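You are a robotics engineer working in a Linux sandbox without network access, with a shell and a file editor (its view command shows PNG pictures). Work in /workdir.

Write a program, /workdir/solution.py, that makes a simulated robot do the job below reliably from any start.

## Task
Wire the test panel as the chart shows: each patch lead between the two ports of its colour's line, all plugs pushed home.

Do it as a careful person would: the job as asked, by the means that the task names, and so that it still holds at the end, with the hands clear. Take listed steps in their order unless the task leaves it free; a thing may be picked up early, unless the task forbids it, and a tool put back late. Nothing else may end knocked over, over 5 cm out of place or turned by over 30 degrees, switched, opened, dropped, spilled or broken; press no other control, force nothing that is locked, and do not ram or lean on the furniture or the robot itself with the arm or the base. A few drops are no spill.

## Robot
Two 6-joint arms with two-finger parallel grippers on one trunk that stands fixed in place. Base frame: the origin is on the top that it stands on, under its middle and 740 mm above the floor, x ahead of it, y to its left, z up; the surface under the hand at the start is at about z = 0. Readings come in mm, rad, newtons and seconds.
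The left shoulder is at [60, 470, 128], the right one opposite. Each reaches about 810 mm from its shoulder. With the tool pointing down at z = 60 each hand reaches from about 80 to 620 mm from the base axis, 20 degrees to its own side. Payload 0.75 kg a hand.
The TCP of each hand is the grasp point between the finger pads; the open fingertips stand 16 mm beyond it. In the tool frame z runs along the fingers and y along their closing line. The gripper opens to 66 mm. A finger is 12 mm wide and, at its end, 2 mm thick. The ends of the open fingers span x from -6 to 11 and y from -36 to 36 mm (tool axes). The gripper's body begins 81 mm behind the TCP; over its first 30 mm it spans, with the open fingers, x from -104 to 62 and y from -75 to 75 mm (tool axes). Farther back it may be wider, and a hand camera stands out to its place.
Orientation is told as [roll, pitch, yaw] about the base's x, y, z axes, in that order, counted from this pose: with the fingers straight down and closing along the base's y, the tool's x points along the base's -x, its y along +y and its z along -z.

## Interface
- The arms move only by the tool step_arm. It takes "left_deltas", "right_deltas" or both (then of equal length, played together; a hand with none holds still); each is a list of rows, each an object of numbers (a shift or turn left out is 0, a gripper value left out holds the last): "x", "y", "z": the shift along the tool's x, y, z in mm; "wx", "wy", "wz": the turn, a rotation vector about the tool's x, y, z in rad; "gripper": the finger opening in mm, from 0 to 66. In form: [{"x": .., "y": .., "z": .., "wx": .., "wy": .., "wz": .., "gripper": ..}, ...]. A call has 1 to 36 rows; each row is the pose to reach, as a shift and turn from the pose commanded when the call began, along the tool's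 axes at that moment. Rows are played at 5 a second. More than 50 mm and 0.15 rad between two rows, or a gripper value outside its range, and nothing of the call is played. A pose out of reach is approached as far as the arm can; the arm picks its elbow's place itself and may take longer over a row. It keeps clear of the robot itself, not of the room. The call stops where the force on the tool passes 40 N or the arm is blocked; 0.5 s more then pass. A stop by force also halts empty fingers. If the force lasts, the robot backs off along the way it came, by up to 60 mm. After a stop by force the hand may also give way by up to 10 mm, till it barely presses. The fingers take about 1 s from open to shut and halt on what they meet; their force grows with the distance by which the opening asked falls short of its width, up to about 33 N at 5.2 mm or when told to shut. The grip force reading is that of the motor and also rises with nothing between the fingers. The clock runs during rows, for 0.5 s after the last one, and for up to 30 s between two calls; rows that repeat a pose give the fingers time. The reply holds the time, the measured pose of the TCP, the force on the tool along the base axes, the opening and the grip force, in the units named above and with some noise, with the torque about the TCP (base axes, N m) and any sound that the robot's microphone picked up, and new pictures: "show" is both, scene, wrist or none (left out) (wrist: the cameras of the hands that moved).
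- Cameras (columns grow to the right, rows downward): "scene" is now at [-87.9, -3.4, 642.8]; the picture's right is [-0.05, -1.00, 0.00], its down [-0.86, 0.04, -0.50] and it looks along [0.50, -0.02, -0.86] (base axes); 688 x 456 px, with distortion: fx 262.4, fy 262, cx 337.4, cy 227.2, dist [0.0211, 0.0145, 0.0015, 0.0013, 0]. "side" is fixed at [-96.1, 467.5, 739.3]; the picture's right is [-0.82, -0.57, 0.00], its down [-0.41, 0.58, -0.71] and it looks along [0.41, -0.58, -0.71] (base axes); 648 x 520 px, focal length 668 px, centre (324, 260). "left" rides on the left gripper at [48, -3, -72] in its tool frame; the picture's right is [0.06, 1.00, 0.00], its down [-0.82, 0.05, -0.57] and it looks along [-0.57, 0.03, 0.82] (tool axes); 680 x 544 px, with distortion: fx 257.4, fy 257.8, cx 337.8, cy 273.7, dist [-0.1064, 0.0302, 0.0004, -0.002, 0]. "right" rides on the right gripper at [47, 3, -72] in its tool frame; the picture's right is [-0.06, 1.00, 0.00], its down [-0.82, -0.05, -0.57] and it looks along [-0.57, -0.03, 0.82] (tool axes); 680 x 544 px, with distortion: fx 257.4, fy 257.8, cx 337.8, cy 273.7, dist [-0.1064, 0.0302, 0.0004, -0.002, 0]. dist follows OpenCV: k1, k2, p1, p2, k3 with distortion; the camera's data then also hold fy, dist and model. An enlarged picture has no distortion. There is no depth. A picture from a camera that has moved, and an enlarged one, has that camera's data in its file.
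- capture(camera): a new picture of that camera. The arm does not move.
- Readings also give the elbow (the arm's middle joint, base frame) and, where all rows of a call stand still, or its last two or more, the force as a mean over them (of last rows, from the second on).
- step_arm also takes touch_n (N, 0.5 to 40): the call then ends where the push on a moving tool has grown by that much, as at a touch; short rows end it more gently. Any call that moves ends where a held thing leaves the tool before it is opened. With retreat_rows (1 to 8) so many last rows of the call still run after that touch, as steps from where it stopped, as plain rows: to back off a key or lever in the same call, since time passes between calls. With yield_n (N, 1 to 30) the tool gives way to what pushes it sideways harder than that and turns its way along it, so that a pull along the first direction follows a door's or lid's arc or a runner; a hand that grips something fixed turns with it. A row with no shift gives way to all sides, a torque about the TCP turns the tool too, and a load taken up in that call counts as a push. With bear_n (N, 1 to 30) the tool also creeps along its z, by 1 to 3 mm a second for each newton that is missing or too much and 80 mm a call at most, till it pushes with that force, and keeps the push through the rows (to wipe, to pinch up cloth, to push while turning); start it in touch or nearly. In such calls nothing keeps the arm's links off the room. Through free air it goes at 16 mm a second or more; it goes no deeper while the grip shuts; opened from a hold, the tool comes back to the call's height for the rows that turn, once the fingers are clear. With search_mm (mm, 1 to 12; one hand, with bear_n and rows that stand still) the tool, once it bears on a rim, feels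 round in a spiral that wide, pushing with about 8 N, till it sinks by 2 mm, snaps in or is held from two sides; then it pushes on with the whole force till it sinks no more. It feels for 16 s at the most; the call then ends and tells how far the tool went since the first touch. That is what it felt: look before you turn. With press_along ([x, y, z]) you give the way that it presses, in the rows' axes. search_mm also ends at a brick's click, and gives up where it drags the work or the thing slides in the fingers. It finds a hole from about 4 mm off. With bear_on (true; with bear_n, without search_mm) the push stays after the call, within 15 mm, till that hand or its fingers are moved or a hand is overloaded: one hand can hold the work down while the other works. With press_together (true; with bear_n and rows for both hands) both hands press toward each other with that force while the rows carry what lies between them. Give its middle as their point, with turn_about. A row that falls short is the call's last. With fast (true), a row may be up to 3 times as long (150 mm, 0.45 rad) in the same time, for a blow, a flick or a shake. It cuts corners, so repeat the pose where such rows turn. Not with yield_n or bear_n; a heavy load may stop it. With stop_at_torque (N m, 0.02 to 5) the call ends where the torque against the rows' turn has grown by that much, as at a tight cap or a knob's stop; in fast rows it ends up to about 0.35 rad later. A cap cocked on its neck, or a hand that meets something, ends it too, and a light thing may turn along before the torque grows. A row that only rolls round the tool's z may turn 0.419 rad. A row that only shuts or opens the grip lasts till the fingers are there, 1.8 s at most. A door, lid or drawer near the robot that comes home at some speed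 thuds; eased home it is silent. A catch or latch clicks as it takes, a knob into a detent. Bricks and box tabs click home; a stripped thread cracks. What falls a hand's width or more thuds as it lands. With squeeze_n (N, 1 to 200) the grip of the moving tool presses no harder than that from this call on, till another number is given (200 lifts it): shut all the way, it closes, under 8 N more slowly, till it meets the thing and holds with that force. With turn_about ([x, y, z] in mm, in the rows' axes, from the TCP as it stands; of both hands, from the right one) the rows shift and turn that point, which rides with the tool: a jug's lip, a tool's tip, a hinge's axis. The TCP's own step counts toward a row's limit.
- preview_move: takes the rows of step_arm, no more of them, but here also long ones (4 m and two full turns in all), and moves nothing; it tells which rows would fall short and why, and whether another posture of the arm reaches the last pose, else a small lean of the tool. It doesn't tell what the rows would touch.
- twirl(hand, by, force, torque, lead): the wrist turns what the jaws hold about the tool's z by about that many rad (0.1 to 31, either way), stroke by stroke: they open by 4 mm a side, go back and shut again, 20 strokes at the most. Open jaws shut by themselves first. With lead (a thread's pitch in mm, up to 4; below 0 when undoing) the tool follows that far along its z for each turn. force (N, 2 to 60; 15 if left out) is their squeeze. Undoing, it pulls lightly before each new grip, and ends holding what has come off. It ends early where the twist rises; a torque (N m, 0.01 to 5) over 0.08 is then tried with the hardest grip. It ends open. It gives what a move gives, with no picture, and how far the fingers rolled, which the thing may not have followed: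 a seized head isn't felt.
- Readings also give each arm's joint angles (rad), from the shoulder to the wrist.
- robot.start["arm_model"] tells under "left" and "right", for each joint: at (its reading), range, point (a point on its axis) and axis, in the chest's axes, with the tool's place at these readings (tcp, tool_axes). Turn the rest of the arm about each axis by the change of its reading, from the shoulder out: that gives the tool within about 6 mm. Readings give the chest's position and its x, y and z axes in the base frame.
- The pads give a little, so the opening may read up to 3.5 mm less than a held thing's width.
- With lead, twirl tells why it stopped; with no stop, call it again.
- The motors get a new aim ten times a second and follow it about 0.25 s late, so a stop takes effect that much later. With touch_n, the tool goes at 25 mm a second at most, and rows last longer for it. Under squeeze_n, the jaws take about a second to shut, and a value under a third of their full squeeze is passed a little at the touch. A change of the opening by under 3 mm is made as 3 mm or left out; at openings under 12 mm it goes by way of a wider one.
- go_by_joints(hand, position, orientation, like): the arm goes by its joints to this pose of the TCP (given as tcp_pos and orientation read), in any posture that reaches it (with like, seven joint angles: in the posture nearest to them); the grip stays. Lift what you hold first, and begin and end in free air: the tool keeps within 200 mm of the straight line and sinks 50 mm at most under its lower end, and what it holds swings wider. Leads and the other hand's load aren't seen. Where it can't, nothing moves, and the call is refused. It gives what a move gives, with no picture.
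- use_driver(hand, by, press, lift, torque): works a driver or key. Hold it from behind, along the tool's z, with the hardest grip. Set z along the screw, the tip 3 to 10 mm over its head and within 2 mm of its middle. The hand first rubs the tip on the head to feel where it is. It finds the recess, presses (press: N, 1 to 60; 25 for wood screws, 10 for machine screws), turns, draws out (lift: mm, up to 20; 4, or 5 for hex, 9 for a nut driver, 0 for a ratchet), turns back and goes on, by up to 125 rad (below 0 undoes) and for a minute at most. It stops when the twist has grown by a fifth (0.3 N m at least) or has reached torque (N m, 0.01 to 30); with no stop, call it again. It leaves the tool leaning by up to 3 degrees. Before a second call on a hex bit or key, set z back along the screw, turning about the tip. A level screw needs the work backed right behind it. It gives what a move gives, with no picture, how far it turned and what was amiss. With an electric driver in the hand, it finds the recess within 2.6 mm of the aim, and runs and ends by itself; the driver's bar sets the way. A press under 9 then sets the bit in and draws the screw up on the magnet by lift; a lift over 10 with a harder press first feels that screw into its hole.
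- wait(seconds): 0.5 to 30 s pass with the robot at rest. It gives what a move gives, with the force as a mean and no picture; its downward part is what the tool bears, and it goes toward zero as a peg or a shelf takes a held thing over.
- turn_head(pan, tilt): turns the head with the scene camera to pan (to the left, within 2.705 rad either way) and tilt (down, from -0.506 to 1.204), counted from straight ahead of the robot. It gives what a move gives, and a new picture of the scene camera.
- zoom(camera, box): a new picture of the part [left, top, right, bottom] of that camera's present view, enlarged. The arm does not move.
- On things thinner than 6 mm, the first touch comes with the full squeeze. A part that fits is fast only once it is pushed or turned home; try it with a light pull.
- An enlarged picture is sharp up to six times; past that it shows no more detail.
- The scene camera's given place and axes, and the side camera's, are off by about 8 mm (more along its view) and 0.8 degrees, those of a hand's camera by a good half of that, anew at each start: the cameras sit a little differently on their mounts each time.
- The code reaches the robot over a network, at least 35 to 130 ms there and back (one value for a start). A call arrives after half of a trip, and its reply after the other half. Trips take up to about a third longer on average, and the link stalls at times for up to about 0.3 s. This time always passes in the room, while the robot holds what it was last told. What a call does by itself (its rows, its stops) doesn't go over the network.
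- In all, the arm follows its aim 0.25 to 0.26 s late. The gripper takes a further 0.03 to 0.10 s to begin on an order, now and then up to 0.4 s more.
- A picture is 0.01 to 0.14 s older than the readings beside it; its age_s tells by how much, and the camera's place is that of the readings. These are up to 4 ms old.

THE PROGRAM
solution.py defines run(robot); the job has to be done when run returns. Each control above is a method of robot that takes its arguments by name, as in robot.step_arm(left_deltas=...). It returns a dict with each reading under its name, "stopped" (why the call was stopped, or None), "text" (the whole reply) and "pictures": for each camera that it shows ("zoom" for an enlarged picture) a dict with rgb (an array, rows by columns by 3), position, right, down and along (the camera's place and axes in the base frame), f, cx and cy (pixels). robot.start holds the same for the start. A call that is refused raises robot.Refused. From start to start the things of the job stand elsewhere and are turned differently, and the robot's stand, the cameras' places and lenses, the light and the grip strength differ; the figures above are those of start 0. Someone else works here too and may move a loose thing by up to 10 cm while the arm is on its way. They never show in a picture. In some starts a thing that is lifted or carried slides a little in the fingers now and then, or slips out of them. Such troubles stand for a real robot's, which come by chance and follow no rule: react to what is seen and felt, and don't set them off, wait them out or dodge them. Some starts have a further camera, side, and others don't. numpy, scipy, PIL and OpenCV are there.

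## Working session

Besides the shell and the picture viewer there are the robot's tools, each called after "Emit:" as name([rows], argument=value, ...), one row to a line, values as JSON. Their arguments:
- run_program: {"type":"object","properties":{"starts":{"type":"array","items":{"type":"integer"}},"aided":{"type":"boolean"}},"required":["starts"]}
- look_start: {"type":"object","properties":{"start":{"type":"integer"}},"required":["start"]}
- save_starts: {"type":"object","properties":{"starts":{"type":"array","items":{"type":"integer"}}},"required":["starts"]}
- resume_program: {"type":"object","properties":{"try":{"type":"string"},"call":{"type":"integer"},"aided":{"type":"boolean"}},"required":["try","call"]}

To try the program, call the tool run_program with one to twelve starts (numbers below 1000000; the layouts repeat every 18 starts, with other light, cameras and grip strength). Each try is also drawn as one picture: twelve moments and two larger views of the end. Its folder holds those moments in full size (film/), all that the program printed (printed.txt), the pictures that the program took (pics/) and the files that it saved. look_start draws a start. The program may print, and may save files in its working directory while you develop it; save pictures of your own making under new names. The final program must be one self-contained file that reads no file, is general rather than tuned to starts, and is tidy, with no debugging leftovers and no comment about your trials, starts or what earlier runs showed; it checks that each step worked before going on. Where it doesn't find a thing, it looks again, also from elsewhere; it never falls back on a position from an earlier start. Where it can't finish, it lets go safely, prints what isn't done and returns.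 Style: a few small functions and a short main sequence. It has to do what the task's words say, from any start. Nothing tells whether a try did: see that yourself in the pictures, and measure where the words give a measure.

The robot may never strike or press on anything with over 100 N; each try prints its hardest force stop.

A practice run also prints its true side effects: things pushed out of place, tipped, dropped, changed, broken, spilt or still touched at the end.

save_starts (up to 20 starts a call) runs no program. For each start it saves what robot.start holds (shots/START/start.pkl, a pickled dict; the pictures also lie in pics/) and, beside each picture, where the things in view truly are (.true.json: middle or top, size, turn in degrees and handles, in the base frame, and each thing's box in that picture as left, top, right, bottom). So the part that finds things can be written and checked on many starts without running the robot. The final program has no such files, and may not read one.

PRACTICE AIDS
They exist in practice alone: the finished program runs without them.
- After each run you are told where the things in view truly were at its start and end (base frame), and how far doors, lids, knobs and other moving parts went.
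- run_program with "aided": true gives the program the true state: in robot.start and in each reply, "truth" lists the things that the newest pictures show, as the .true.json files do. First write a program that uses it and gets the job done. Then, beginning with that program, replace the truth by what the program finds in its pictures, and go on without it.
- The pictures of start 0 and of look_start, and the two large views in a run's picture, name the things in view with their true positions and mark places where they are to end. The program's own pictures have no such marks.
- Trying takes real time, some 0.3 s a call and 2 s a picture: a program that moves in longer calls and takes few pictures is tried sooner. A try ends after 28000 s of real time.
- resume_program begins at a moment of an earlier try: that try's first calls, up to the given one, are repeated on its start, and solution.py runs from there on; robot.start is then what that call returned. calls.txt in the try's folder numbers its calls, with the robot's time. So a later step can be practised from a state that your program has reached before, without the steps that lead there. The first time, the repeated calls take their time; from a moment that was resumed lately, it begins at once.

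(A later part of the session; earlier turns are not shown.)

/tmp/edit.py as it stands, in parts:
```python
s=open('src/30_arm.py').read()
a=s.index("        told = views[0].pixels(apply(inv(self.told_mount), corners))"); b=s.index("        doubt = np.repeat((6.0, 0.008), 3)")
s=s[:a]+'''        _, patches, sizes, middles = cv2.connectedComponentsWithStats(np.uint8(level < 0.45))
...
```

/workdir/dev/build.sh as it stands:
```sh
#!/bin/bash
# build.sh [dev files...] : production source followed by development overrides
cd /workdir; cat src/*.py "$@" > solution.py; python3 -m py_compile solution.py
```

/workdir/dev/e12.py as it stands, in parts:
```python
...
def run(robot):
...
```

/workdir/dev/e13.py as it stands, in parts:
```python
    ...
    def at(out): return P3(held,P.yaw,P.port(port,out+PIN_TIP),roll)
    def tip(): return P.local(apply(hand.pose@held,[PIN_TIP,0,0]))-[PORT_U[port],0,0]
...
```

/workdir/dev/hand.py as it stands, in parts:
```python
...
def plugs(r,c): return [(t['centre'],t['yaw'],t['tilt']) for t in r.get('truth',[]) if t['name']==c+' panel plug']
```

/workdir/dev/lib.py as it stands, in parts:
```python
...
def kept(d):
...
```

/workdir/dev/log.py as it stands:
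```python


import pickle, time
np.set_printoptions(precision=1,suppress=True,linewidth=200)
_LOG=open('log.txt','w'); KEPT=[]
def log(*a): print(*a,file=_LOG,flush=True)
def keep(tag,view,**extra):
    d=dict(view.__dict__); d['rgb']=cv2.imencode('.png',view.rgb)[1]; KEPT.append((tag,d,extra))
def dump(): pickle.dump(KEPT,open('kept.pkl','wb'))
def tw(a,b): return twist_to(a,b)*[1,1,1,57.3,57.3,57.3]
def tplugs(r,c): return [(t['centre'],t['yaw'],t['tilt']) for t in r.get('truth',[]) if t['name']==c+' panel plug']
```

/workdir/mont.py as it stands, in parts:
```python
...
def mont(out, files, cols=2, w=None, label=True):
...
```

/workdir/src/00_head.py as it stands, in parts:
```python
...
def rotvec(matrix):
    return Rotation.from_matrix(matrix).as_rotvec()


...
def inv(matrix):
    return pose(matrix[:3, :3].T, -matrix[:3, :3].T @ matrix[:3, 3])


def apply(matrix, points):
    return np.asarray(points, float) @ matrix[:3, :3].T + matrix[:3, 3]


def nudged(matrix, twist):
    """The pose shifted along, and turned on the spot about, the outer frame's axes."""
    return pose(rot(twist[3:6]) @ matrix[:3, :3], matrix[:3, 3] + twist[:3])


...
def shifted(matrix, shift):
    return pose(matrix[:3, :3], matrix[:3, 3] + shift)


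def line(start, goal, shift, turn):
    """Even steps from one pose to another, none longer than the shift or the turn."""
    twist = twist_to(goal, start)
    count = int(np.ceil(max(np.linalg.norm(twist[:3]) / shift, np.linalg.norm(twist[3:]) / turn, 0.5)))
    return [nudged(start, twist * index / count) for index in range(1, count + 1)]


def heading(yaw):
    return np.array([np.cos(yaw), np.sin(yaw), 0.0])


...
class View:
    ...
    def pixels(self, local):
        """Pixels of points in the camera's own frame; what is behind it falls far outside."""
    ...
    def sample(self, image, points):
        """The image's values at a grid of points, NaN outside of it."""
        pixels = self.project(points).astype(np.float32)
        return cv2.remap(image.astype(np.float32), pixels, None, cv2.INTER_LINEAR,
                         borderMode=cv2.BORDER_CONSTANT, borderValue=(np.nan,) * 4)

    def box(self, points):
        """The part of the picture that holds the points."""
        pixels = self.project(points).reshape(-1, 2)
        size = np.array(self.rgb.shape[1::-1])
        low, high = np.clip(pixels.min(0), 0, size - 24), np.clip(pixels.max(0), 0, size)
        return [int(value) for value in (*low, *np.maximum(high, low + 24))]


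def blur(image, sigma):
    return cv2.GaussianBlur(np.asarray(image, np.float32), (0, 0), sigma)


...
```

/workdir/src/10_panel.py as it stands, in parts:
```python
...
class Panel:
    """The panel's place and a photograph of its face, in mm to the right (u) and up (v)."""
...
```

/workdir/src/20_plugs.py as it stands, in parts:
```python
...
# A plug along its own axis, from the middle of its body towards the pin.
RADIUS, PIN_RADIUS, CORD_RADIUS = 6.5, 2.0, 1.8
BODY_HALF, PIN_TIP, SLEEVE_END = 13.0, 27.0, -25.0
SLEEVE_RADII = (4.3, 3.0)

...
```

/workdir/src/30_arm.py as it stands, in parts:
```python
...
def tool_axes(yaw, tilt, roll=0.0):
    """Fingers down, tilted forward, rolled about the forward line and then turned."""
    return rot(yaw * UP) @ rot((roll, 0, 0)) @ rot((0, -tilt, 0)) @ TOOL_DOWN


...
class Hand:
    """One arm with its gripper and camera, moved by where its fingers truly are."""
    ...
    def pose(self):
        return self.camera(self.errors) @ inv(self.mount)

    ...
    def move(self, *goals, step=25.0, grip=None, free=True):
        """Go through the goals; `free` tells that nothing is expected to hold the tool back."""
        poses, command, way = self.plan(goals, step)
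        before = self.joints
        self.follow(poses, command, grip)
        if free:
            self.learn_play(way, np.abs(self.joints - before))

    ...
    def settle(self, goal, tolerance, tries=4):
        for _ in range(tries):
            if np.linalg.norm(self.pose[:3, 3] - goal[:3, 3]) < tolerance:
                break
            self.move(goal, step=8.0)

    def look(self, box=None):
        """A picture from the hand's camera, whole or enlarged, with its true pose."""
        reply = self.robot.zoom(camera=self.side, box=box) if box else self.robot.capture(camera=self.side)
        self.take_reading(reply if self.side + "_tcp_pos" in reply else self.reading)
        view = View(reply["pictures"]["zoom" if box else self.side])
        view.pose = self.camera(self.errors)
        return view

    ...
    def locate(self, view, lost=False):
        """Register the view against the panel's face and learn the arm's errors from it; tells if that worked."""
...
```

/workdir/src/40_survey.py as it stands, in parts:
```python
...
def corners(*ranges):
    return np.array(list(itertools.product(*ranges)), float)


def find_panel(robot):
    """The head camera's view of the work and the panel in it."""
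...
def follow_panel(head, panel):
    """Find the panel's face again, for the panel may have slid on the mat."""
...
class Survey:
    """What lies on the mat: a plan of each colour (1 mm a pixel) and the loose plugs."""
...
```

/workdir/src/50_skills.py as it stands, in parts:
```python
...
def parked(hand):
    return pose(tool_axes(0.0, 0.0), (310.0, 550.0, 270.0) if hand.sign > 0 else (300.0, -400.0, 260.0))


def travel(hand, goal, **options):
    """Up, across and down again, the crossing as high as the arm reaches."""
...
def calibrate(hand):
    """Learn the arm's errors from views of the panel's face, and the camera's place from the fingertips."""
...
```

```bash
cd /workdir; cat runs/016_start15/log.txt | sed 's/  */ /g; s/ \[\]//g; s/\.0,/,/g; s/\[ /[/g; s/\. / /g; s/\.\]/]/g' | cut -c1-160 | grep -v "^ (\|width\|at grasp"
```

```text
left [7.6 -2.1 0.2] [0.2 -0 0 -0.3 -1.6 -1.8] [-0.3 0.5 0.4 0.1 -0 -0.2]
right [-0.6 8.6 -0 ] [0.5 0.2 0.1 -5.6 -0.5 -0.4] [3.5 6 -7.3 0.1 0 -0.3]
[403.6 -28.1 42.5]
[403.6 -28.1 42.5] 1.36 {'red': [([315, -67.0], 0, 0.98), ([315, -19.0], 0, 0.97)]}
 up [([288, -15, 353.0], -89, 90), ([184, -2, 54.0], 71, 7)] [295.1 -11.4 362.4]
 over [([447, 413, 343.0], -89, 90), ([342, 398, 45.0], 94, 8)] [459.8 410.4 354.6]
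[403.6 -28.1 42.5] 1.36 {'black': [([299, -106.0], 3, 0.98), ([301, -154.0], 3, 0.97), ([279, -430.0], -80, 0.75)]}
[403.6 -28.1 42.5] 1.36 {'black': [([303, -152.0], -17, 0.98), ([312, -46.0], 5, 0.94), ([279, -432.0], -83, 0.74)]}
 up [298 -39.7 359.1]
 over [458.9 498.6 355.8]
[403.6 -28.1 42.5] 1.36 {'blue': [([340, -222.0], -8, 0.99), ([333, -270.0], -8, 0.99)]}
 port 10 tip [0.8 -1.1 1.9] ang [-0.1 0.2 -0.3]
 0 [1.2 -1.2 0.6] [-0.1 0.2 -0.2] [-4 -3 -0] [([373, -231, 41.0], -88, 90)]
 0 [1 -0.8 -0.1] [0 0.2 -0.1] [-4 -3 0]
 3 [-0.3 -0.3 -2.6] [-0.1 0.1 -0.1] [-6 -3 -1] [([376, -230, 42.0], -87, 90)]
 3 [-0.2 -0.3 -3.6] [-0.1 0.3 0.1] [-8 -3 -1]
 3 [-0.3 -0.4 -4 ] [-0.1 0.3 0.1] [-10 -3 1] [([378, -230, 42.0], -87, 90)]
 6 [-0.4 -0.2 -6.1] [-0.2 0.2 0 ] [-7 -2 -2]
 6 [-0.3 -0.2 -7.9] [-0.3 0.2 0.1] [-11 -4 -1] [([381, -230, 42.0], -87, 90)]
 6 [-0.3 -0.3 -8.3] [-0.4 0.3 0.2] [-13 -4 0]
 9 [-0.3 -0.2 -8.6] [-0.3 0.3 -0 ] [-14 -3 -1] [([382, -230, 42.0], -87, 90)]
 12 [-0.3 -0.2 -9.2] [-0.2 0.4 0 ] [-17 -3 -0]
 15 [-0.5 -0 -13.3] [0.1 -0.1 -0 ] [-14 -1 -4] ['heard: snap'] [([387, -230, 42.0], -87, 90)]
[403.6 -28.1 42.5] 1.36 {'blue': [([364, -209.0], -12, 0.98)]}
 port 9 tip [0.9 -0.4 1.5] ang [-0.2 0 0.2]
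 0 [0.6 -0.4 0.7] [-0.3 0 0.1] [-4 -4 -0] [([372, -185, 43.0], -87, 90)]
 0 [0.6 -0.4 0.7] [-0.2 0.1 -0.1] [-4 -3 -2]
 3 [0.5 -0.5 0.5] [-0.3 0.2 0.1] [-7 -3 -2] [([373, -185, 43.0], -87, 90)]
 6 [0.4 -1.2 -0.1] [-0.2 0.3 -0 ] [-9 -2 -2]
 9 [0.3 -1.6 -1.2] [-0.3 0.2 0.4] [-9 -0 -4] [([374, -185, 42.0], -87, 90)]
 9 [0.3 -1.6 -3.2] [-0.4 0 0.2] [-9 -2 -3]
 9 [0.2 -1 -5.1] [-0.4 -0.1 0.2] [-8 -0 -5] [([378, -184, 42.0], -86, 89)]
 9 [0.4 -1.1 -6.4] [-0.4 -0.1 0.2] [-10 -1 -3]
 9 [0.2 -1.1 -7.1] [-0.4 0 0.1] [-14 -4 -1] [([380, -184, 42.0], -87, 89)]
 9 [0.2 -1 -7.4] [-0.5 0 -0 ] [-15 -5 -1]
 12 [-0 -1.4 -7.8] [-0.4 0.2 0 ] [-16 -4 -2] [([381, -184, 43.0], -87, 89)]
 15 [0.2 -1.2 -8.6] [-0.3 0.2 -0.2] [-18 -1 -2]
 15 [0.1 -1.3 -10.8] [-0.1 -0.2 -0.1] [-14 1 -5] [([384, -184, 42.0], -87, 89)]
 15 [0.1 -1.2 -12.3] [-0.1 -0.2 -0 ] [-17 -1 -4] ['heard: snap'] [([385, -184, 42.0], -87, 89)]
[403.6 -28.2 42.5] 1.37 {'green': [([303, 15.0], 10, 0.98), ([295, 62.0], 10, 0.98)]}
 port 11 tip [0.4 -0.5 1.8] ang [-0.1 0.1 -0.2]
 0 [0.7 -1 0.8] [-0.1 0.2 0.3] [-4 -3 -0] [([374, -275, 41.0], -87, 90)]
 0 [0.5 -0.8 0.4] [-0.1 0.2 0.2] [-4 -2 0]
 3 [0.8 -0.1 -1.5] [-0.1 0.2 0.2] [-5 -2 -1] [([376, -275, 42.0], -87, 90)]
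 3 [0.1 -0.2 -2.9] [-0.1 0.2 0.3] [-6 -2 -2]
 3 [0.1 -0.3 -3.8] [-0.1 0.3 0.4] [-7 -2 -1] [([378, -274, 42.0], -87, 90)]
 3 [0 -0.8 -4.3] [-0.1 0.3 0.4] [-8 -2 -1]
 6 [0 -0.7 -4.8] [-0.1 0.3 0.3] [-9 -1 -2] [([379, -274, 42.0], -87, 90)]
 9 [0.2 -0.1 -7.2] [-0.2 0.1 0.2] [-7 0 -3]
 9 [0.2 -0.2 -9 ] [-0.2 0 0.2] [-11 -2 -2] [([383, -274, 42.0], -87, 90)]
 9 [-0.1 -0.2 -9.8] [-0.2 0.2 0.1] [-15 -3 1]
 9 [-0.1 -0.2 -9.9] [-0 0.3 0.2] [-15 -2 2] [([384, -274, 42.0], -87, 90)]
 12 [0 -0.5 -10.5] [-0 0.4 0.2] [-19 -4 1]
 15 [0 -0.2 -14.4] [0.2 -0 0.1] [-12 -1 -3] ['heard: snap'] [([389, -274, 42.0], -87, 90)]
[403.7 -28.2 42.5] 1.38 {'green': [([252, -134.0], 76, 0.95)]}
 port 7 tip [-1.1 -0.4 1.7] ang [-0 0 0.2]
 0 [1 -0.3 0.5] [-0.3 0.1 -0 ] [-4 -5 -0] [([368, -95, 43.0], -87, 89)]
 0 [1.4 -0.8 -0.9] [-0.3 0.1 -0.2] [-4 -5 -0]
 0 [1.1 -0.6 -1.1] [-0.3 0.1 -0.2] [-4 -5 0] [([369, -95, 42.0], -87, 89)]
 3 [-0.1 -0.5 -2.5] [-0 0.2 0.1] [-4 -1 0]
 3 [-0.1 -0.4 -2.9] [-0.1 0.1 0.2] [-5 -1 -0] [([371, -94, 42.0], -87, 89)]
 6 [-0 -0.3 -4.4] [-0.2 -0 0 ] [-8 -3 -2]
 6 [-0.2 -0.3 -5.1] [-0.3 0.1 -0 ] [-10 -4 -1] [([373, -94, 42.0], -87, 89)]
 6 [-0.1 -0.2 -6.9] [-0.1 -0.1 0 ] [-9 -3 -2]
 6 [-0.2 -0.2 -7.5] [-0.1 -0.1 0.2] [-6 1 -2] [([376, -94, 42.0], -87, 89)]
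 9 [-0.1 -0.2 -8.4] [-0 0.1 0.4] [-11 -2 -1]
 9 [-0.1 -0.3 -8.8] [0.1 0.1 0.2] [-12 -4 -1] [([377, -94, 42.0], -87, 89)]
 12 [-0.1 -0.3 -9.6] [-0.1 0.2 0.1] [-16 -4 -2]
 12 [-0.1 -0.3 -10 ] [-0.1 0.2 -0 ] [-17 -5 -0] [([378, -94, 42.0], -87, 89)]
 15 [-0.1 -0 -14.3] [0.2 0.1 -0.1] [-16 -1 -3] ['heard: snap'] [([382, -94, 42.0], -87, 89)]
[403.7 -28.2 42.5] 1.38 {'white': [([329, 107.0], -6, 0.97), ([334, 155.0], -6, 0.97)]}
 port 8 tip [0 0.8 0.9] ang [-0.2 -0.1 -0.1]
 0 [-0.9 0.8 -0.6] [-0.2 -0.1 -0.1] [-3 5 0] [([370, -139, 43.0], -88, 90)]
 0 [-0.3 -0.2 -2 ] [-0.2 -0.1 -0.1] [-5 8 -0]
 0 [-0.4 -0.3 -2.4] [-0.1 0 -0.2] [-4 7 -0] [([371, -139, 42.0], -88, 90)]
 3 [0.2 -0.2 -3 ] [0.3 -0.2 -0.5] [-6 5 -1]
 6 [0.3 0.1 -5.2] [0.1 -0 -0.1] [-10 5 -1] [([374, -140, 42.0], -88, 90)]
 6 [0.2 -0 -8.2] [0.1 -0.1 0 ] [-9 5 -1]
 6 [0.3 0.1 -9.2] [0.2 -0 0 ] [-11 8 -0] [([378, -140, 42.0], -88, 90)]
 6 [0.3 0.1 -9.3] [0.2 -0 0 ] [-12 9 0]
 9 [0.3 0.2 -9.7] [0.3 0 -0.2] [-14 8 0] [([379, -139, 42.0], -88, 90)]
 12 [0.4 0.2 -10.2] [0.4 -0.1 -0.3] [-14 2 0]
 15 [0.5 0.1 -11 ] [0.4 -0.2 -0.3] [-18 5 -0] [([380, -139, 42.0], -89, 90)]
 15 [0.3 0.4 -13.3] [0.2 -0.3 -0.3] [-17 2 -1]
 15 [0.4 0.6 -15 ] [0.1 -0.2 -0.2] [-19 3 1] ['heard: snap'] [([384, -139, 42.0], -89, 89)]
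[403.7 -28.2 42.5] 1.39 {'white': [([292, 59.0], 73, 0.96)]}
 port 5 tip [-0.2 0.1 3.2] ang [0.1 0.1 0.1]
 0 [-0.2 0.3 0.8] [0 -0 0.4] [-4 7 -1] [([364, -4, 42.0], -87, 90)]
 0 [-0.4 -0.1 -1.1] [0.1 -0 0.4] [-4 8 -0]
 0 [0.5 -0.3 -2.4] [0.1 -0.1 0.3] [-5 8 -0] [([367, -4, 42.0], -87, 90)]
 0 [0.5 -0.3 -2.4] [0.2 0.1 0.4] [-6 9 1]
 3 [0.4 -0.6 -3.4] [0.3 0.2 -0.1] [-6 3 3] [([368, -4, 42.0], -88, 90)]
 3 [0.4 -0.6 -3.6] [0.2 0.2 -0.2] [-6 2 3]
 6 [0 -0.4 -7 ] [-0 0 -0.2] [-7 2 -0] [([372, -4, 42.0], -88, 90)]
 6 [0.4 -0.3 -8.4] [-0.1 0.1 -0.2] [-12 8 -0]
 6 [0.4 -0.3 -8.9] [0.1 0.3 -0 ] [-14 10 0] [([374, -4, 42.0], -88, 90)]
 9 [0.5 -0.6 -9.4] [0.4 0.4 0.1] [-17 10 0]
 12 [0.7 -0.1 -14 ] [0.1 0.2 -0.1] [-16 4 0] ['heard: snap'] [([379, -4, 42.0], -88, 90)]
[403.7 -28.2 42.5] 1.38 {'yellow': [([322, 251.0], 5, 0.98), ([326, 203.0], 4, 0.97)]}
 port 6 tip [0.1 -0.1 2.5] ang [-0.2 0.1 -0.1]
 0 [-0.4 0 0.5] [0.2 0.1 -0.1] [-4 7 -0] [([367, -50, 42.0], -88, 90)]
 0 [0 -0.9 -1.2] [0.2 0.1 -0.1] [-4 7 -1]
 0 [0.2 -0.4 -1.7] [0.2 0.1 -0.2] [-4 7 -0] [([369, -50, 42.0], -88, 90)]
 3 [0.1 -0.2 -2.8] [0.2 0.1 -0.4] [-6 4 -1]
 3 [0.2 -0.3 -3.3] [0.1 0.2 -0.4] [-7 6 -0] [([370, -50, 42.0], -88, 89)]
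 6 [0.3 -0.3 -6.7] [0.4 -0 0 ] [-8 6 -1]
 6 [0.1 -0.1 -7.6] [0.4 -0 0 ] [-10 6 -1] [([375, -50, 42.0], -88, 90)]
 6 [0.2 -0.1 -7.8] [0.5 0 0 ] [-11 7 -1]
 9 [0.4 -0.4 -8.5] [0.3 0.2 -0.2] [-12 4 3] [([376, -50, 42.0], -88, 89)]
 9 [0.4 -0.4 -8.8] [0.2 0.4 -0.1] [-16 8 1]
 12 [0.7 -0.4 -9.2] [0.2 0.3 -0.1] [-16 4 1] [([376, -50, 42.0], -88, 89)]
 15 [0.3 0.1 -13.5] [0.2 -0.2 -0.2] [-18 3 -1] ['heard: snap'] [([381, -49, 42.0], -88, 90)]
```

```bash
cd /workdir; cat >> src/20_plugs.py <<'E'


def plug_edges():
    """The edges of a plug seen from behind and above: points (x along it, z up) and the ways the edges run."""
    points, ways = [], []
    for along, radius, angles in ((BODY_HALF, RADIUS - 0.1, np.arange(5, 80, 7)), (-BODY_HALF, RADIUS - 0.1, np.arange(5, 135, 10)),
                                  (SLEEVE_END, SLEEVE_RADII[1], np.arange(10, 125, 22))):
        for angle in np.radians(np.r_[angles, -angles]):
            points.append((along, radius * np.sin(angle), radius * np.cos(angle)))
            ways.append((0.0, np.cos(angle), -np.sin(angle)))
    for side in (-1, 1):
        for along in (-24, -22, -20, -12, -10, 10, 12):
            radius = np.interp(along, (SLEEVE_END, -BODY_HALF, 1 - BODY_HALF), (*SLEEVE_RADII[::-1], RADIUS - 0.1))
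            points.append((along, side * radius, 0.0))
            ways.append((1.0, -0.1 * side * (along > -BODY_HALF - 20) * -(along < -BODY_HALF), 0.0))
    return np.array(points), np.array(ways)


def fit_held(view, mount, held):
    """The pose in the tool's frame of the plug between the fingers, near to `held`, and how well its edges show."""
    points, ways = plug_edges()
    camera, sight = inv(mount), held[:3, 3] - mount[:3, 3]
    sight[1] = 0.0
    sight /= np.linalg.norm(sight)
    axes = np.array([np.cross(sight, (0, 1, 0)), sight, (0, 1, 0)])
    runs = np.subtract(*(view.pixels(apply(camera @ held, points + step * ways)) for step in (0.1, 0.0)))
    bins = np.rint(np.arctan2(runs[:, 1], runs[:, 0]) / np.pi * 12).astype(int) % 12
    size = view.focal[0] / np.linalg.norm(held[:3, 3] - mount[:3, 3])
    for sigma, reach, step in ((0.4, (9, 9, 0, 0.5), (0.5, 1.5, 1, 0.05)), (0.2, (1, 3, 1, 0.08), (0.25, 0.75, 0.33, 0.02)),
                               (0.12, (0.3, 1.5, 0.3, 0.03), (0.1, 0.3, 0.15, 0.006))):
        level = np.log(blur(view.rgb, sigma * size) + 8)
        across, down = (cv2.Sobel(level, -1, *order) * sigma * size / 8 for order in ((1, 0), (0, 1)))
        slope = np.array([np.linalg.norm(down * np.cos(angle) - across * np.sin(angle), axis=2) for angle in np.arange(12) * np.pi / 12])
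        edges = (slope - np.roll(slope, 6, 0)) / (slope + np.roll(slope, 6, 0) + 0.05)
        *offsets, pitches = (np.arange(-round(far / near), round(far / near) + 1) * near for far, near in zip(reach, step))
        shifts, best = np.array(list(itertools.product(*offsets))) @ axes, (-np.inf,)
        for pitch in pitches:
            turned = nudged(held, np.array([0, 0, 0, 0, pitch, 0]))
            local = apply(camera, apply(turned, points) + shifts[:, None])
            cells = np.clip(np.rint(local[..., :2] / local[..., 2:] * view.focal + view.centre).astype(int), 0, np.array(level.shape[1::-1]) - 1)
            scores = edges[bins, cells[..., 1], cells[..., 0]].mean(1)
            best = max(best, (scores.max(), shifted(turned, shifts[scores.argmax()])), key=lambda trial: trial[0])
        score, held = best
    return held, score
E
cat > dev/t5.py <<'E'
import sys; sys.path.insert(0,'dev'); from lib import *
ims=[]; rows=[]
for d in sys.argv[1:]:
  for tag,v,ex in kept(d):
    if tag in('lifted','far','near12','hang'):
        t=time.time(); H,sc=fit_held(v,ex['mount'],ex['held']); t=time.time()-t
        e=inv(ex['held'])@H; tip=apply(e,[27,0,0])-[27,0,0]; pitch=np.degrees(rotvec(e[:3,:3])[1])
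        rows.append((ex['colour'],tag,*tip,pitch,sc))
        print(ex['colour'][:3],tag[:4],ex['side'][0],'tip',tip.round(1),'p %.1f s %.2f'%(pitch,sc),end=' | ' if tag!='near12' else '\n')
        if tag=='far':
            im=bgr(v,.7)
            for p in v.pixels(apply(inv(ex['mount'])@H,plug_edges()[0])): cv2.circle(im,tuple(int(x) for x in p),2,(255,0,255),-1)
            ims.append(im[20:520,190:490])
print(t); mont('view/a.png',ims[:12],6,300)
E
python3 dev/t5.py runs/015_start12 runs/016_start15 | sed 's/  */ /g; s/\[ /[/g'
```

```text
red lift l tip [3.8 0.3 -0.2] p -4.7 s 0.48 | red hang l tip [4.9 0.5 -0.8] p -5.8 s 0.55 | bla lift r tip [4.5 -0.5 -0.6] p -4.7 s 0.51 | bla lift l tip [3.9 0.5 -0.2] p -4.5 s 0.46 | bla hang l tip [4.8 0.5 -0.7] p -5.0 s 0.56 | blu lift r tip [3.4 -0.6 -0.2] p -4.7 s 0.43 | blu far r tip [1.7 -0.5 -3. ] p 0.9 s 0.45 | blu near r tip [1.7 -0.5 -3. ] p 0.9 s 0.44
gre lift r tip [1.1 -0.3 0.9] p -3.6 s 0.48 | gre far r tip [3.7 -0.5 -0.8] p -4.2 s 0.46 | gre near r tip [5. -0.6 -1.4] p -5.5 s 0.46
gre lift r tip [0.4 -0.2 2.6] p -6.5 s 0.44 | gre far r tip [2. -0.5 -4.4] p 2.4 s 0.42 | gre near r tip [2.1 -0.5 -3.8] p 1.6 s 0.42
whi lift l tip [7.1 0.5 -0.5] p -11.6 s 0.35 | whi far l tip [0. 0.1 0.9] p -0.9 s 0.37 | whi near l tip [-1.8 0.1 1.7] p 0.7 s 0.37
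whi lift l tip [-1.2 0.2 0.8] p 0.2 s 0.34 | whi far l tip [1. 0.3 -4. ] p 1.3 s 0.32 | whi near l tip [4.3 0.2 -4.4] p -2.9 s 0.26
yel lift l tip [2.3 0.5 -0. ] p -3.0 s 0.48 | yel far l tip [4.1 0.5 -1. ] p -3.3 s 0.46 | yel near l tip [2.8 0.5 -4.3] p 1.9 s 0.44
yel lift l tip [5.3 0.6 -0.8] p -5.0 s 0.49 | yel far l tip [2.6 0.3 -3.4] p 1.4 s 0.42 | yel near l tip [1.5 0.3 0.9] p -3.2 s 0.46
red lift l tip [0.6 0.2 -0.9] p 2.4 s 0.51 | red far l tip [1.2 0.3 -4.4] p 6.3 s 0.44 | red near l tip [0.3 0.2 -0.8] p 2.4 s 0.45
red lift l tip [1.2 0.4 8.3] p -17.4 s 0.48 | red far l tip [0.6 0.2 8.2] p -16.4 s 0.44 | red near l tip [0.9 0.2 8.3] p -17.2 s 0.47
bla lift l tip [0.6 0.2 -0.3] p 2.5 s 0.48 | bla far l tip [0.8 0.2 -3.6] p 6.8 s 0.40 | bla near l tip [5. 0.5 -2.6] p 0.5 s 0.46
bla lift l tip [4.6 0.7 -1. ] p -5.7 s 0.49 | bla far l tip [1.6 0.2 -3.4] p 1.4 s 0.39 | bla near l tip [4. 0.7 -0.3] p -6.3 s 0.44
red lift l tip [3.8 0.3 -0.2] p -4.7 s 0.46 | red hang l tip [4.5 0.3 -0.5] p -5.2 s 0.54 | bla lift r tip [0.8 -0.4 0.7] p -1.9 s 0.43 | bla lift l tip [5.2 -0.1 -7.7] p 3.1 s 0.39 | bla hang l tip [5.6 0.2 -0.9] p -4.7 s 0.54 | blu lift r tip [0.8 -0.7 -4.1] p 4.2 s 0.45 | blu far r tip [1.4 -0.8 -3.9] p 3.2 s 0.46 | blu near r tip [1.3 -0.7 -3.9] p 3.3 s 0.43
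blu lift r tip [1.4 -0.4 2.8] p -2.5 s 0.41 | blu far r tip [2.9 -0.7 -4. ] p 4.2 s 0.44 | blu near r tip [4. -0.9 -2.7] p 1.7 s 0.45
gre lift r tip [-1.1 -0.3 1.4] p -1.9 s 0.40 | gre far r tip [1.1 -0.8 -4.6] p 2.9 s 0.45 | gre near r tip [1.3 -0.9 -4. ] p 1.9 s 0.47
gre lift r tip [-0.5 -0.3 1.7] p -1.9 s 0.40 | gre far r tip [1.4 -0.8 -4.7] p 3.9 s 0.44 | gre near r tip [1.3 -0.8 -4.3] p 3.6 s 0.44
whi lift l tip [5. 0.3 -0.4] p -9.4 s 0.38 | whi far l tip [-2.1 0. 1.2] p 0.7 s 0.38 | whi near l tip [-1.9 0.2 1.8] p -1.1 s 0.39
whi lift l tip [-1.1 0.2 2.2] p -3.3 s 0.32 | whi far l tip [1.1 -0. -2.9] p 0.6 s 0.34 | whi near l tip [0.5 -0. -3.7] p 3.3 s 0.35
yel lift l tip [5. 0.2 -0.7] p -5.0 s 0.48 | yel far l tip [5.1 0.2 -1. ] p -4.7 s 0.46 | yel near l tip [4.2 0.2 -0.7] p -3.8 s 0.48
0.5306496620178223
```

View /workdir/view/a.png

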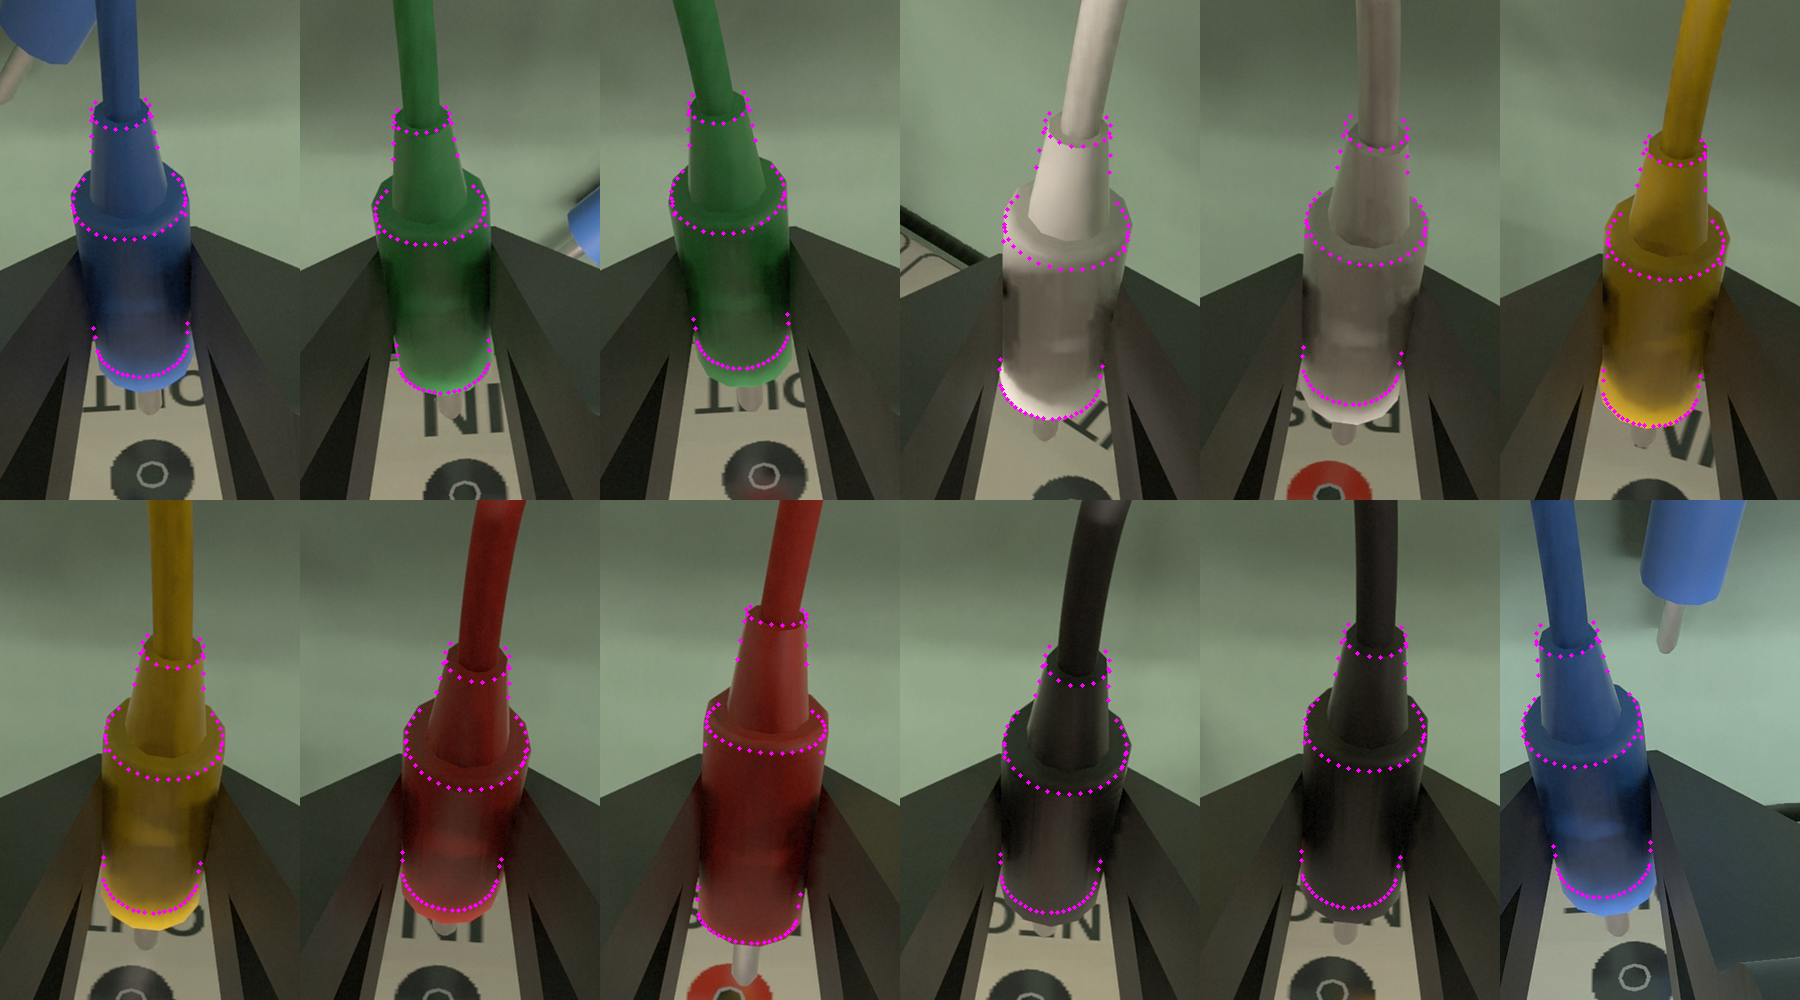

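```bash
cd /workdir; cat > dev/e14.py <<'E'
def run(robot):
  try:
    P0=Panel(np.array([400.,0,42.5]),0.); hands=[Hand(robot,s,P0) for s in ('left','right')]
    for h in hands: h.move(parked(h),step=35)
    head,P=find_panel(robot); follow_panel(head,P)
    L=hands[0]; L.panel=P; calibrate(L); S=Survey(head,P)
    keep('chart',head.look(corners((520,560),(-280,360),(80,340))))
    for c in ('yellow','white'):
        p=S.plugs[c][0]
        g=pose(tool_axes(p.yaw,np.radians(-10)),[0,0,0]); cam=(g@L.mount)[:3,3]
        g[:3,3]=p.centre+[0,0,135]-cam; travel(L,g,grip=66); L.settle(g,1)
        v=L.look(); L.locate(v); v.pose=L.camera(L.errors); keep('top',L.look(v.box(p.at(np.array([-34.,34]))[:,None]+[[0,-20,0],[0,20,0]])),plug=(p.centre,p.yaw),truth=tplugs(L.reading,c),err=L.errors)
  finally: dump()
E
dev/build.sh dev/log.py dev/e14.py
```

```text
(no output)
```

Emit:
run_program(starts=[15], aided=true)

```text
start 15: the program ran to its end; ended at 45 s after 40 calls; force stops 0; side effects: none; picture: runs/017_start15/film.png
truly, at the start (base frame, mm): red patch lead middle [208.0, -43.0, 3.0]; red panel plug middle [304.0, -18.0, 7.0], turned -89.0 degrees; red panel plug middle [305.0, -66.0, 7.0], turned -89.0 degrees; yellow patch lead middle [214.0, 220.0, 3.0]; yellow panel plug middle [309.0, 252.0, 7.0], turned -85.0 degrees; yellow panel plug middle [313.0, 204.0, 7.0], turned -85.0 degrees; green patch lead middle [193.0, 22.0, 3.0]; green panel plug middle [283.0, 63.0, 7.0], turned -79.0 degrees; green panel plug middle [292.0, 16.0, 7.0], turned -79.0 degrees; blue patch lead middle [232.0, -233.0, 3.0]; blue panel plug middle [331.0, -220.0, 7.0], turned -97.0 degrees; blue panel plug middle [325.0, -268.0, 7.0], turned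 -97.0 degrees; white patch lead middle [222.0, 141.0, 3.0]; white panel plug middle [320.0, 156.0, 7.0], turned -95.0 degrees; white panel plug middle [316.0, 108.0, 7.0], turned -95.0 degrees; black patch lead middle [195.0, -136.0, 3.0]
truly, at the end (base frame, mm): red patch lead middle [208.0, -43.0, 3.0]; red panel plug middle [304.0, -18.0, 7.0], turned -89.0 degrees; red panel plug middle [305.0, -66.0, 7.0], turned -89.0 degrees; yellow patch lead middle [214.0, 220.0, 3.0]; yellow panel plug middle [309.0, 252.0, 7.0], turned -85.0 degrees; yellow panel plug middle [313.0, 204.0, 7.0], turned -85.0 degrees; green patch lead middle [193.0, 22.0, 3.0]; green panel plug middle [283.0, 63.0, 7.0], turned -79.0 degrees; green panel plug middle [292.0, 16.0, 7.0], turned -79.0 degrees; blue patch lead middle [232.0, -233.0, 3.0]; blue panel plug middle [331.0, -220.0, 7.0], turned -97.0 degrees; blue panel plug middle [325.0, -268.0, 7.0], turned -97.0 degrees; white patch lead middle [222.0, 141.0, 3.0]; white panel plug middle [320.0, 156.0, 7.0], turned -95.0 degrees; white panel plug middle [316.0, 108.0, 7.0], turned -95.0 degrees; black patch lead middle [195.0, -136.0, 3.0]
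```

```bash
cd /workdir; python3 - <<'E'
import sys; sys.path.insert(0,'dev'); from lib import *
K=kept(sorted(glob.glob('runs/*'))[-1]); ims=[]
for t,v,e in K:
    if t=='chart': cv2.imwrite('view/b.png',bgr(v))
    if t=='top':
        c,yaw=e['plug']; a,s=np.meshgrid(np.arange(-35,35,.05),np.arange(-10,10,.05)); g=c+a[...,None]*heading(yaw)+s[...,None]*heading(yaw-np.pi/2)
        im=np.uint8(np.nan_to_num(v.sample(bgr(v,.8),g)))
        for k in range(-30,31):
            x=int((k+35)*20); cv2.line(im,(x,0),(x,30 if k%5==0 else 12),(0,0,255),1)
            if k%5==0: cv2.putText(im,str(k),(x-8,45),0,.5,(0,0,255))
        for k in range(-9,10): cv2.line(im,(0,200+20*k),(20 if k%5==0 else 8,200+20*k),(0,0,255),1)
        ims.append(im); print(v.pose[:3,3]-c)
cv2.imwrite('view/a.png',np.vstack(ims))
E
```

```text
[  0.25   0.15 135.62]
[  0.73  -0.34 135.51]
```

View /workdir/view/a.png

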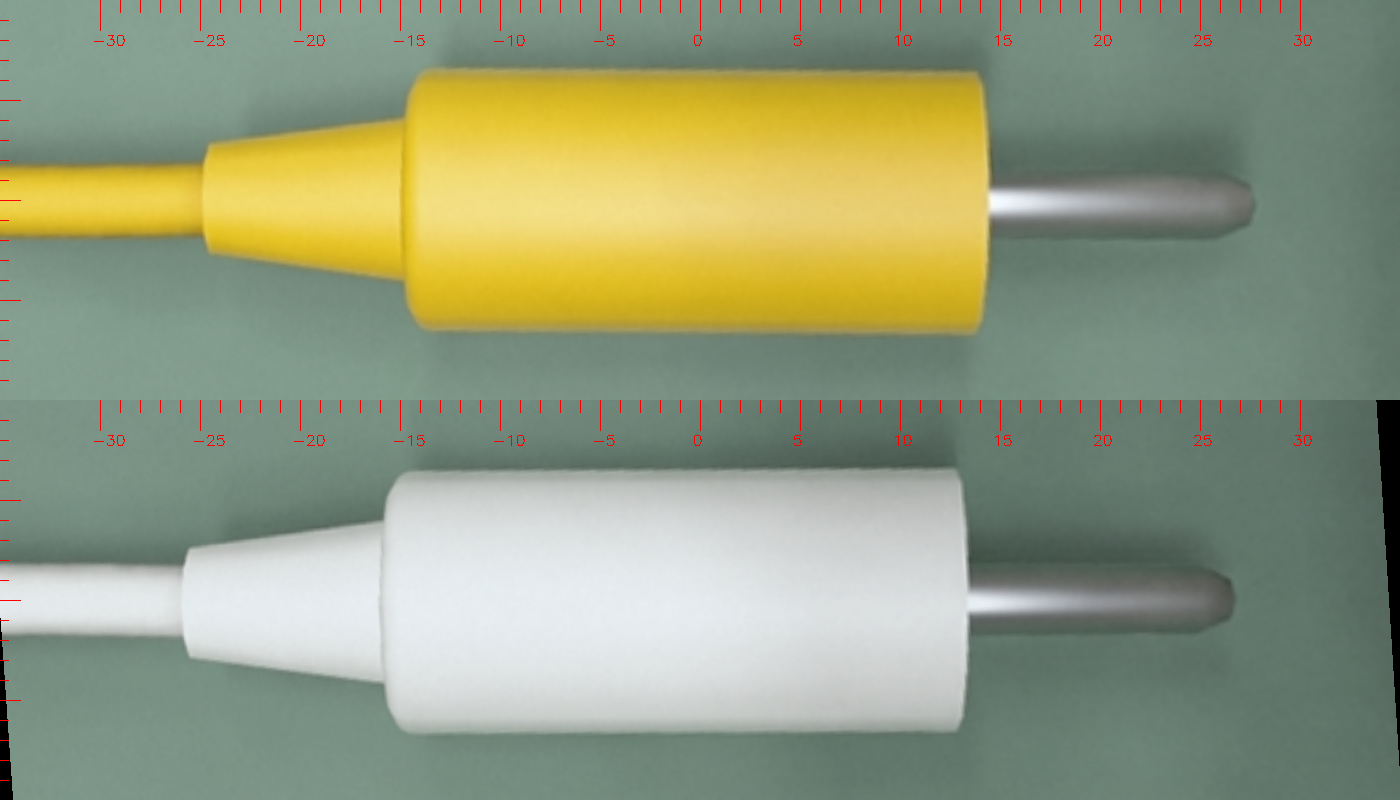

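View /workdir/view/b.png

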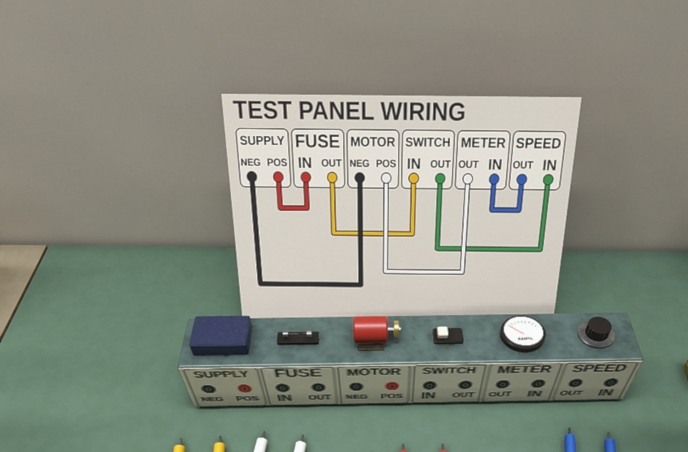

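```bash
cd /workdir; python3 - <<'E'
p='src/20_plugs.py'; s=open(p).read()
s=s.replace('''RADIUS, PIN_RADIUS, CORD_RADIUS = 6.5, 2.0, 1.8
BODY_HALF, PIN_TIP, SLEEVE_END = 13.0, 27.0, -25.0
SLEEVE_RADII = (4.3, 3.0)''','''RADIUS, PIN_RADIUS, SLEEVE_RADII = 6.5, 1.6, (4.0, 2.75)
BODY_HALF, PIN_TIP, SLEEVE_END = 14.0, 28.0, -24.0''')
a=s.index('def plug_edges')
s=s[:a]+'''def plug_edges():
    """The edges of a plug seen from behind and above: points (x along it, z up) and the ways the edges run."""
    points, ways = [], []
    for along, radius, angles in ((BODY_HALF, RADIUS - 0.1, np.arange(4, 80, 8)), (0.8 - BODY_HALF, RADIUS - 0.1, np.arange(92, 135, 7)),
                                  (SLEEVE_END, SLEEVE_RADII[1], np.arange(15, 130, 28)), (-BODY_HALF, SLEEVE_RADII[0], (15, 45)),
                                  (PIN_TIP - 0.6, 1.1, (15, 40))):
        for angle in np.radians(np.outer((-1, 1), angles).ravel()):
            points.append((along, radius * np.sin(angle), radius * np.cos(angle)))
            ways.append((0.0, np.cos(angle), -np.sin(angle)))
    taper = (SLEEVE_RADII[0] - SLEEVE_RADII[1]) / (-BODY_HALF - SLEEVE_END)
    lines = [(SLEEVE_END + along, SLEEVE_RADII[1] + taper * along, taper) for along in (1, 2.5, 4)]
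    lines += [(along, RADIUS - 0.1, 0.0) for along in (-12, -10.5, -9, 11, 12.5)] + [(along, PIN_RADIUS, 0.0) for along in (24.5, 25.5)]
    for (along, radius, slope), side in itertools.product(lines, (-1, 1)):
        points.append((along, side * radius, 0.0))
        ways.append((1.0, side * slope, 0.0))
    return np.array(points), np.array(ways)


def sharp_edges(rgb, sigma):
    """For twelve directions, how surely a sharp edge runs that way through each pixel."""
    level = np.log(blur(rgb, sigma) + 10)
    across, down = (cv2.Sobel(level - blur(level, 3 * sigma), -1, *order) * sigma / 8 for order in ((1, 0), (0, 1)))
    slope = np.array([np.linalg.norm(down * np.cos(angle) - across * np.sin(angle), axis=2) for angle in np.arange(12) * np.pi / 12])
    along = np.roll(slope, 6, 0)
    return np.maximum(slope - along, 0) / (slope + along + 0.03)


def fit_held(view, mount, held):
    """The pose in the tool's frame of the plug between the fingers, near to `held`, and how well its edges show."""
    points, ways = plug_edges()
    camera, sight = inv(mount), (held[:3, 3] - mount[:3, 3]) * (1, 0, 1)
    size = view.focal[0] / np.linalg.norm(sight)
    sight /= np.linalg.norm(sight)
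    axes = np.array([np.cross(sight, (0, 1, 0)), sight, (0, 1, 0)])
    runs = np.subtract(*(view.pixels(apply(camera @ held, points + step * ways)) for step in (0.1, 0.0)))
    bins = np.rint(np.arctan2(runs[:, 1], runs[:, 0]) / np.pi * 12).astype(int) % 12
    sharp = sharp_edges(view.rgb, 0.1 * size)
    for sigma, reach, step in ((0.3, (9, 9, 0.5, 0.5), (0.5, 1.5, 0.5, 0.04)), (0.15, (0.75, 3, 0.5, 0.08), (0.25, 0.75, 0.25, 0.02)),
                               (0.08, (0.3, 1.5, 0.2, 0.03), (0.1, 0.3, 0.1, 0.006))):
        edges = np.array([blur(image, sigma * size) for image in sharp])
        *offsets, pitches = (np.arange(-round(far / near), round(far / near) + 1) * near for far, near in zip(reach, step))
        shifts, trials = np.array(list(itertools.product(*offsets))) @ axes, []
        for pitch in pitches:
            turned = nudged(held, np.array([0, 0, 0, 0, pitch, 0]))
            local = apply(camera @ turned, points) + (shifts @ camera[:3, :3].T)[:, None]
            cells = np.clip(local[..., :2] / local[..., 2:] * view.focal + view.centre + 0.5, 0, np.array(edges.shape[:0:-1]) - 1).astype(int)
            scores = edges[bins, cells[..., 1], cells[..., 0]].mean(1)
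            trials.append((scores.max(), shifted(turned, shifts[scores.argmax()])))
        score, held = max(trials, key=lambda trial: trial[0])
    return held, score
'''
open(p,'w').write(s)
E
python3 dev/t5.py runs/015_start12 runs/016_start15 | sed 's/  */ /g; s/\[ /[/g'
```

```text
red lift l tip [-0. 0.2 0.4] p -0.8 s 0.50 | red hang l tip [0.3 0.2 0.2] p -1.1 s 0.51 | bla lift r tip [0.6 -0.2 0.3] p -0.8 s 0.55 | bla lift l tip [-0.4 0.2 0.7] p -0.5 s 0.48 | bla hang l tip [0.1 0.3 0.5] p -0.8 s 0.52 | blu lift r tip [-0.8 -0.5 0.6] p -0.3 s 0.42 | blu far r tip [-1.1 -0.3 1. ] p -0.7 s 0.45 | blu near r tip [-1.1 -0.3 1. ] p -0.7 s 0.46
gre lift r tip [-0.3 -0.4 0.1] p -0.3 s 0.48 | gre far r tip [-0.4 -0.3 0.4] p -0.3 s 0.47 | gre near r tip [-0.3 -0.3 0.3] p -0.5 s 0.46
gre lift r tip [-0.2 -0.3 0.5] p -0.7 s 0.49 | gre far r tip [-0.5 -0.3 0.8] p -0.6 s 0.45 | gre near r tip [-0.9 -0.3 0.7] p 0.0 s 0.46
whi lift l tip [-1.3 0.1 0.8] p 0.0 s 0.39 | whi far l tip [-1.3 0.1 0.9] p -0.1 s 0.44 | whi near l tip [-0.8 0.1 0.7] p -0.5 s 0.42
whi lift l tip [-2. 0.3 0.6] p 0.7 s 0.34 | whi far l tip [-1.4 0.3 0.2] p -0.0 s 0.39 | whi near l tip [-1.3 0.2 0.3] p 0.0 s 0.31
yel lift l tip [-0.6 0.3 0.1] p 0.8 s 0.48 | yel far l tip [0.1 0.3 -0.3] p 0.5 s 0.45 | yel near l tip [-0.5 0.3 0.1] p 0.7 s 0.46
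yel lift l tip [-0.1 0.3 0.8] p -0.5 s 0.46 | yel far l tip [-0.7 0.2 1.1] p -0.1 s 0.45 | yel near l tip [-0.1 0.2 0.8] p -0.5 s 0.44
red lift l tip [-1.1 0.1 -1.1] p 5.3 s 0.49 | red far l tip [-0.4 0.1 -1.2] p 4.2 s 0.48 | red near l tip [-0.2 0.1 -1.4] p 4.2 s 0.48
red lift l tip [-2.4 0.1 8. ] p -11.1 s 0.44 | red far l tip [-1.7 0.1 7.5] p -11.8 s 0.47 | red near l tip [-2.5 0.1 8. ] p -11.1 s 0.48
bla lift l tip [1.1 0.4 -1.5] p 3.6 s 0.48 | bla far l tip [-1.8 -0. -0.4] p 6.1 s 0.45 | bla near l tip [-0.6 0.2 -0.9] p 5.0 s 0.47
bla lift l tip [-1. 0.3 0.5] p -0.5 s 0.50 | bla far l tip [-0.8 0.3 0.3] p -0.7 s 0.48 | bla near l tip [-0.9 0.2 0.5] p -0.5 s 0.51
red lift l tip [-0.4 0.1 0.7] p -0.5 s 0.45 | red hang l tip [-0.2 0.1 0.6] p -0.8 s 0.51 | bla lift r tip [-1. -0.5 0.8] p 0.8 s 0.49 | bla lift l tip [0.8 0.2 0.5] p -0.7 s 0.43 | bla hang l tip [0.8 -0.1 0.5] p -0.7 s 0.48 | blu lift r tip [-1.3 -0.4 0.7] p 1.1 s 0.42 | blu far r tip [-0.7 -0.5 0.4] p 0.8 s 0.44 | blu near r tip [0.3 -0.4 0.1] p -0.3 s 0.43
blu lift r tip [1.2 -0.6 1.3] p 0.0 s 0.40 | blu far r tip [0.3 -0.4 1.8] p 1.1 s 0.43 | blu near r tip [0.7 -0.5 1.3] p 1.1 s 0.43
gre lift r tip [-1.8 -0.5 0.7] p 0.3 s 0.45 | gre far r tip [-2.4 -0.3 1. ] p 0.8 s 0.41 | gre near r tip [-1.9 -0.5 0.8] p 0.5 s 0.42
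gre lift r tip [-1.2 -0.5 0.2] p 1.5 s 0.45 | gre far r tip [-2.6 -0.2 1.1] p 1.9 s 0.41 | gre near r tip [-1.2 -0.3 0.2] p 1.6 s 0.44
whi lift l tip [-1.4 0.1 0.2] p 0.0 s 0.42 | whi far l tip [-1.6 0.1 0.4] p 0.0 s 0.46 | whi near l tip [-1.3 0.2 0.4] p -0.1 s 0.44
whi lift l tip [-0.8 -0.1 0.8] p -0.7 s 0.30 | whi far l tip [-0.2 0. 0.2] p -1.4 s 0.40 | whi near l tip [-0.1 0.1 0.4] p -1.5 s 0.38
yel lift l tip [0.2 0. -0.2] p 0.0 s 0.45 | yel far l tip [-0.2 0.1 0. ] p 0.3 s 0.48 | yel near l tip [-0.2 0. 0.6] p -0.3 s 0.46
0.464216947555542
```

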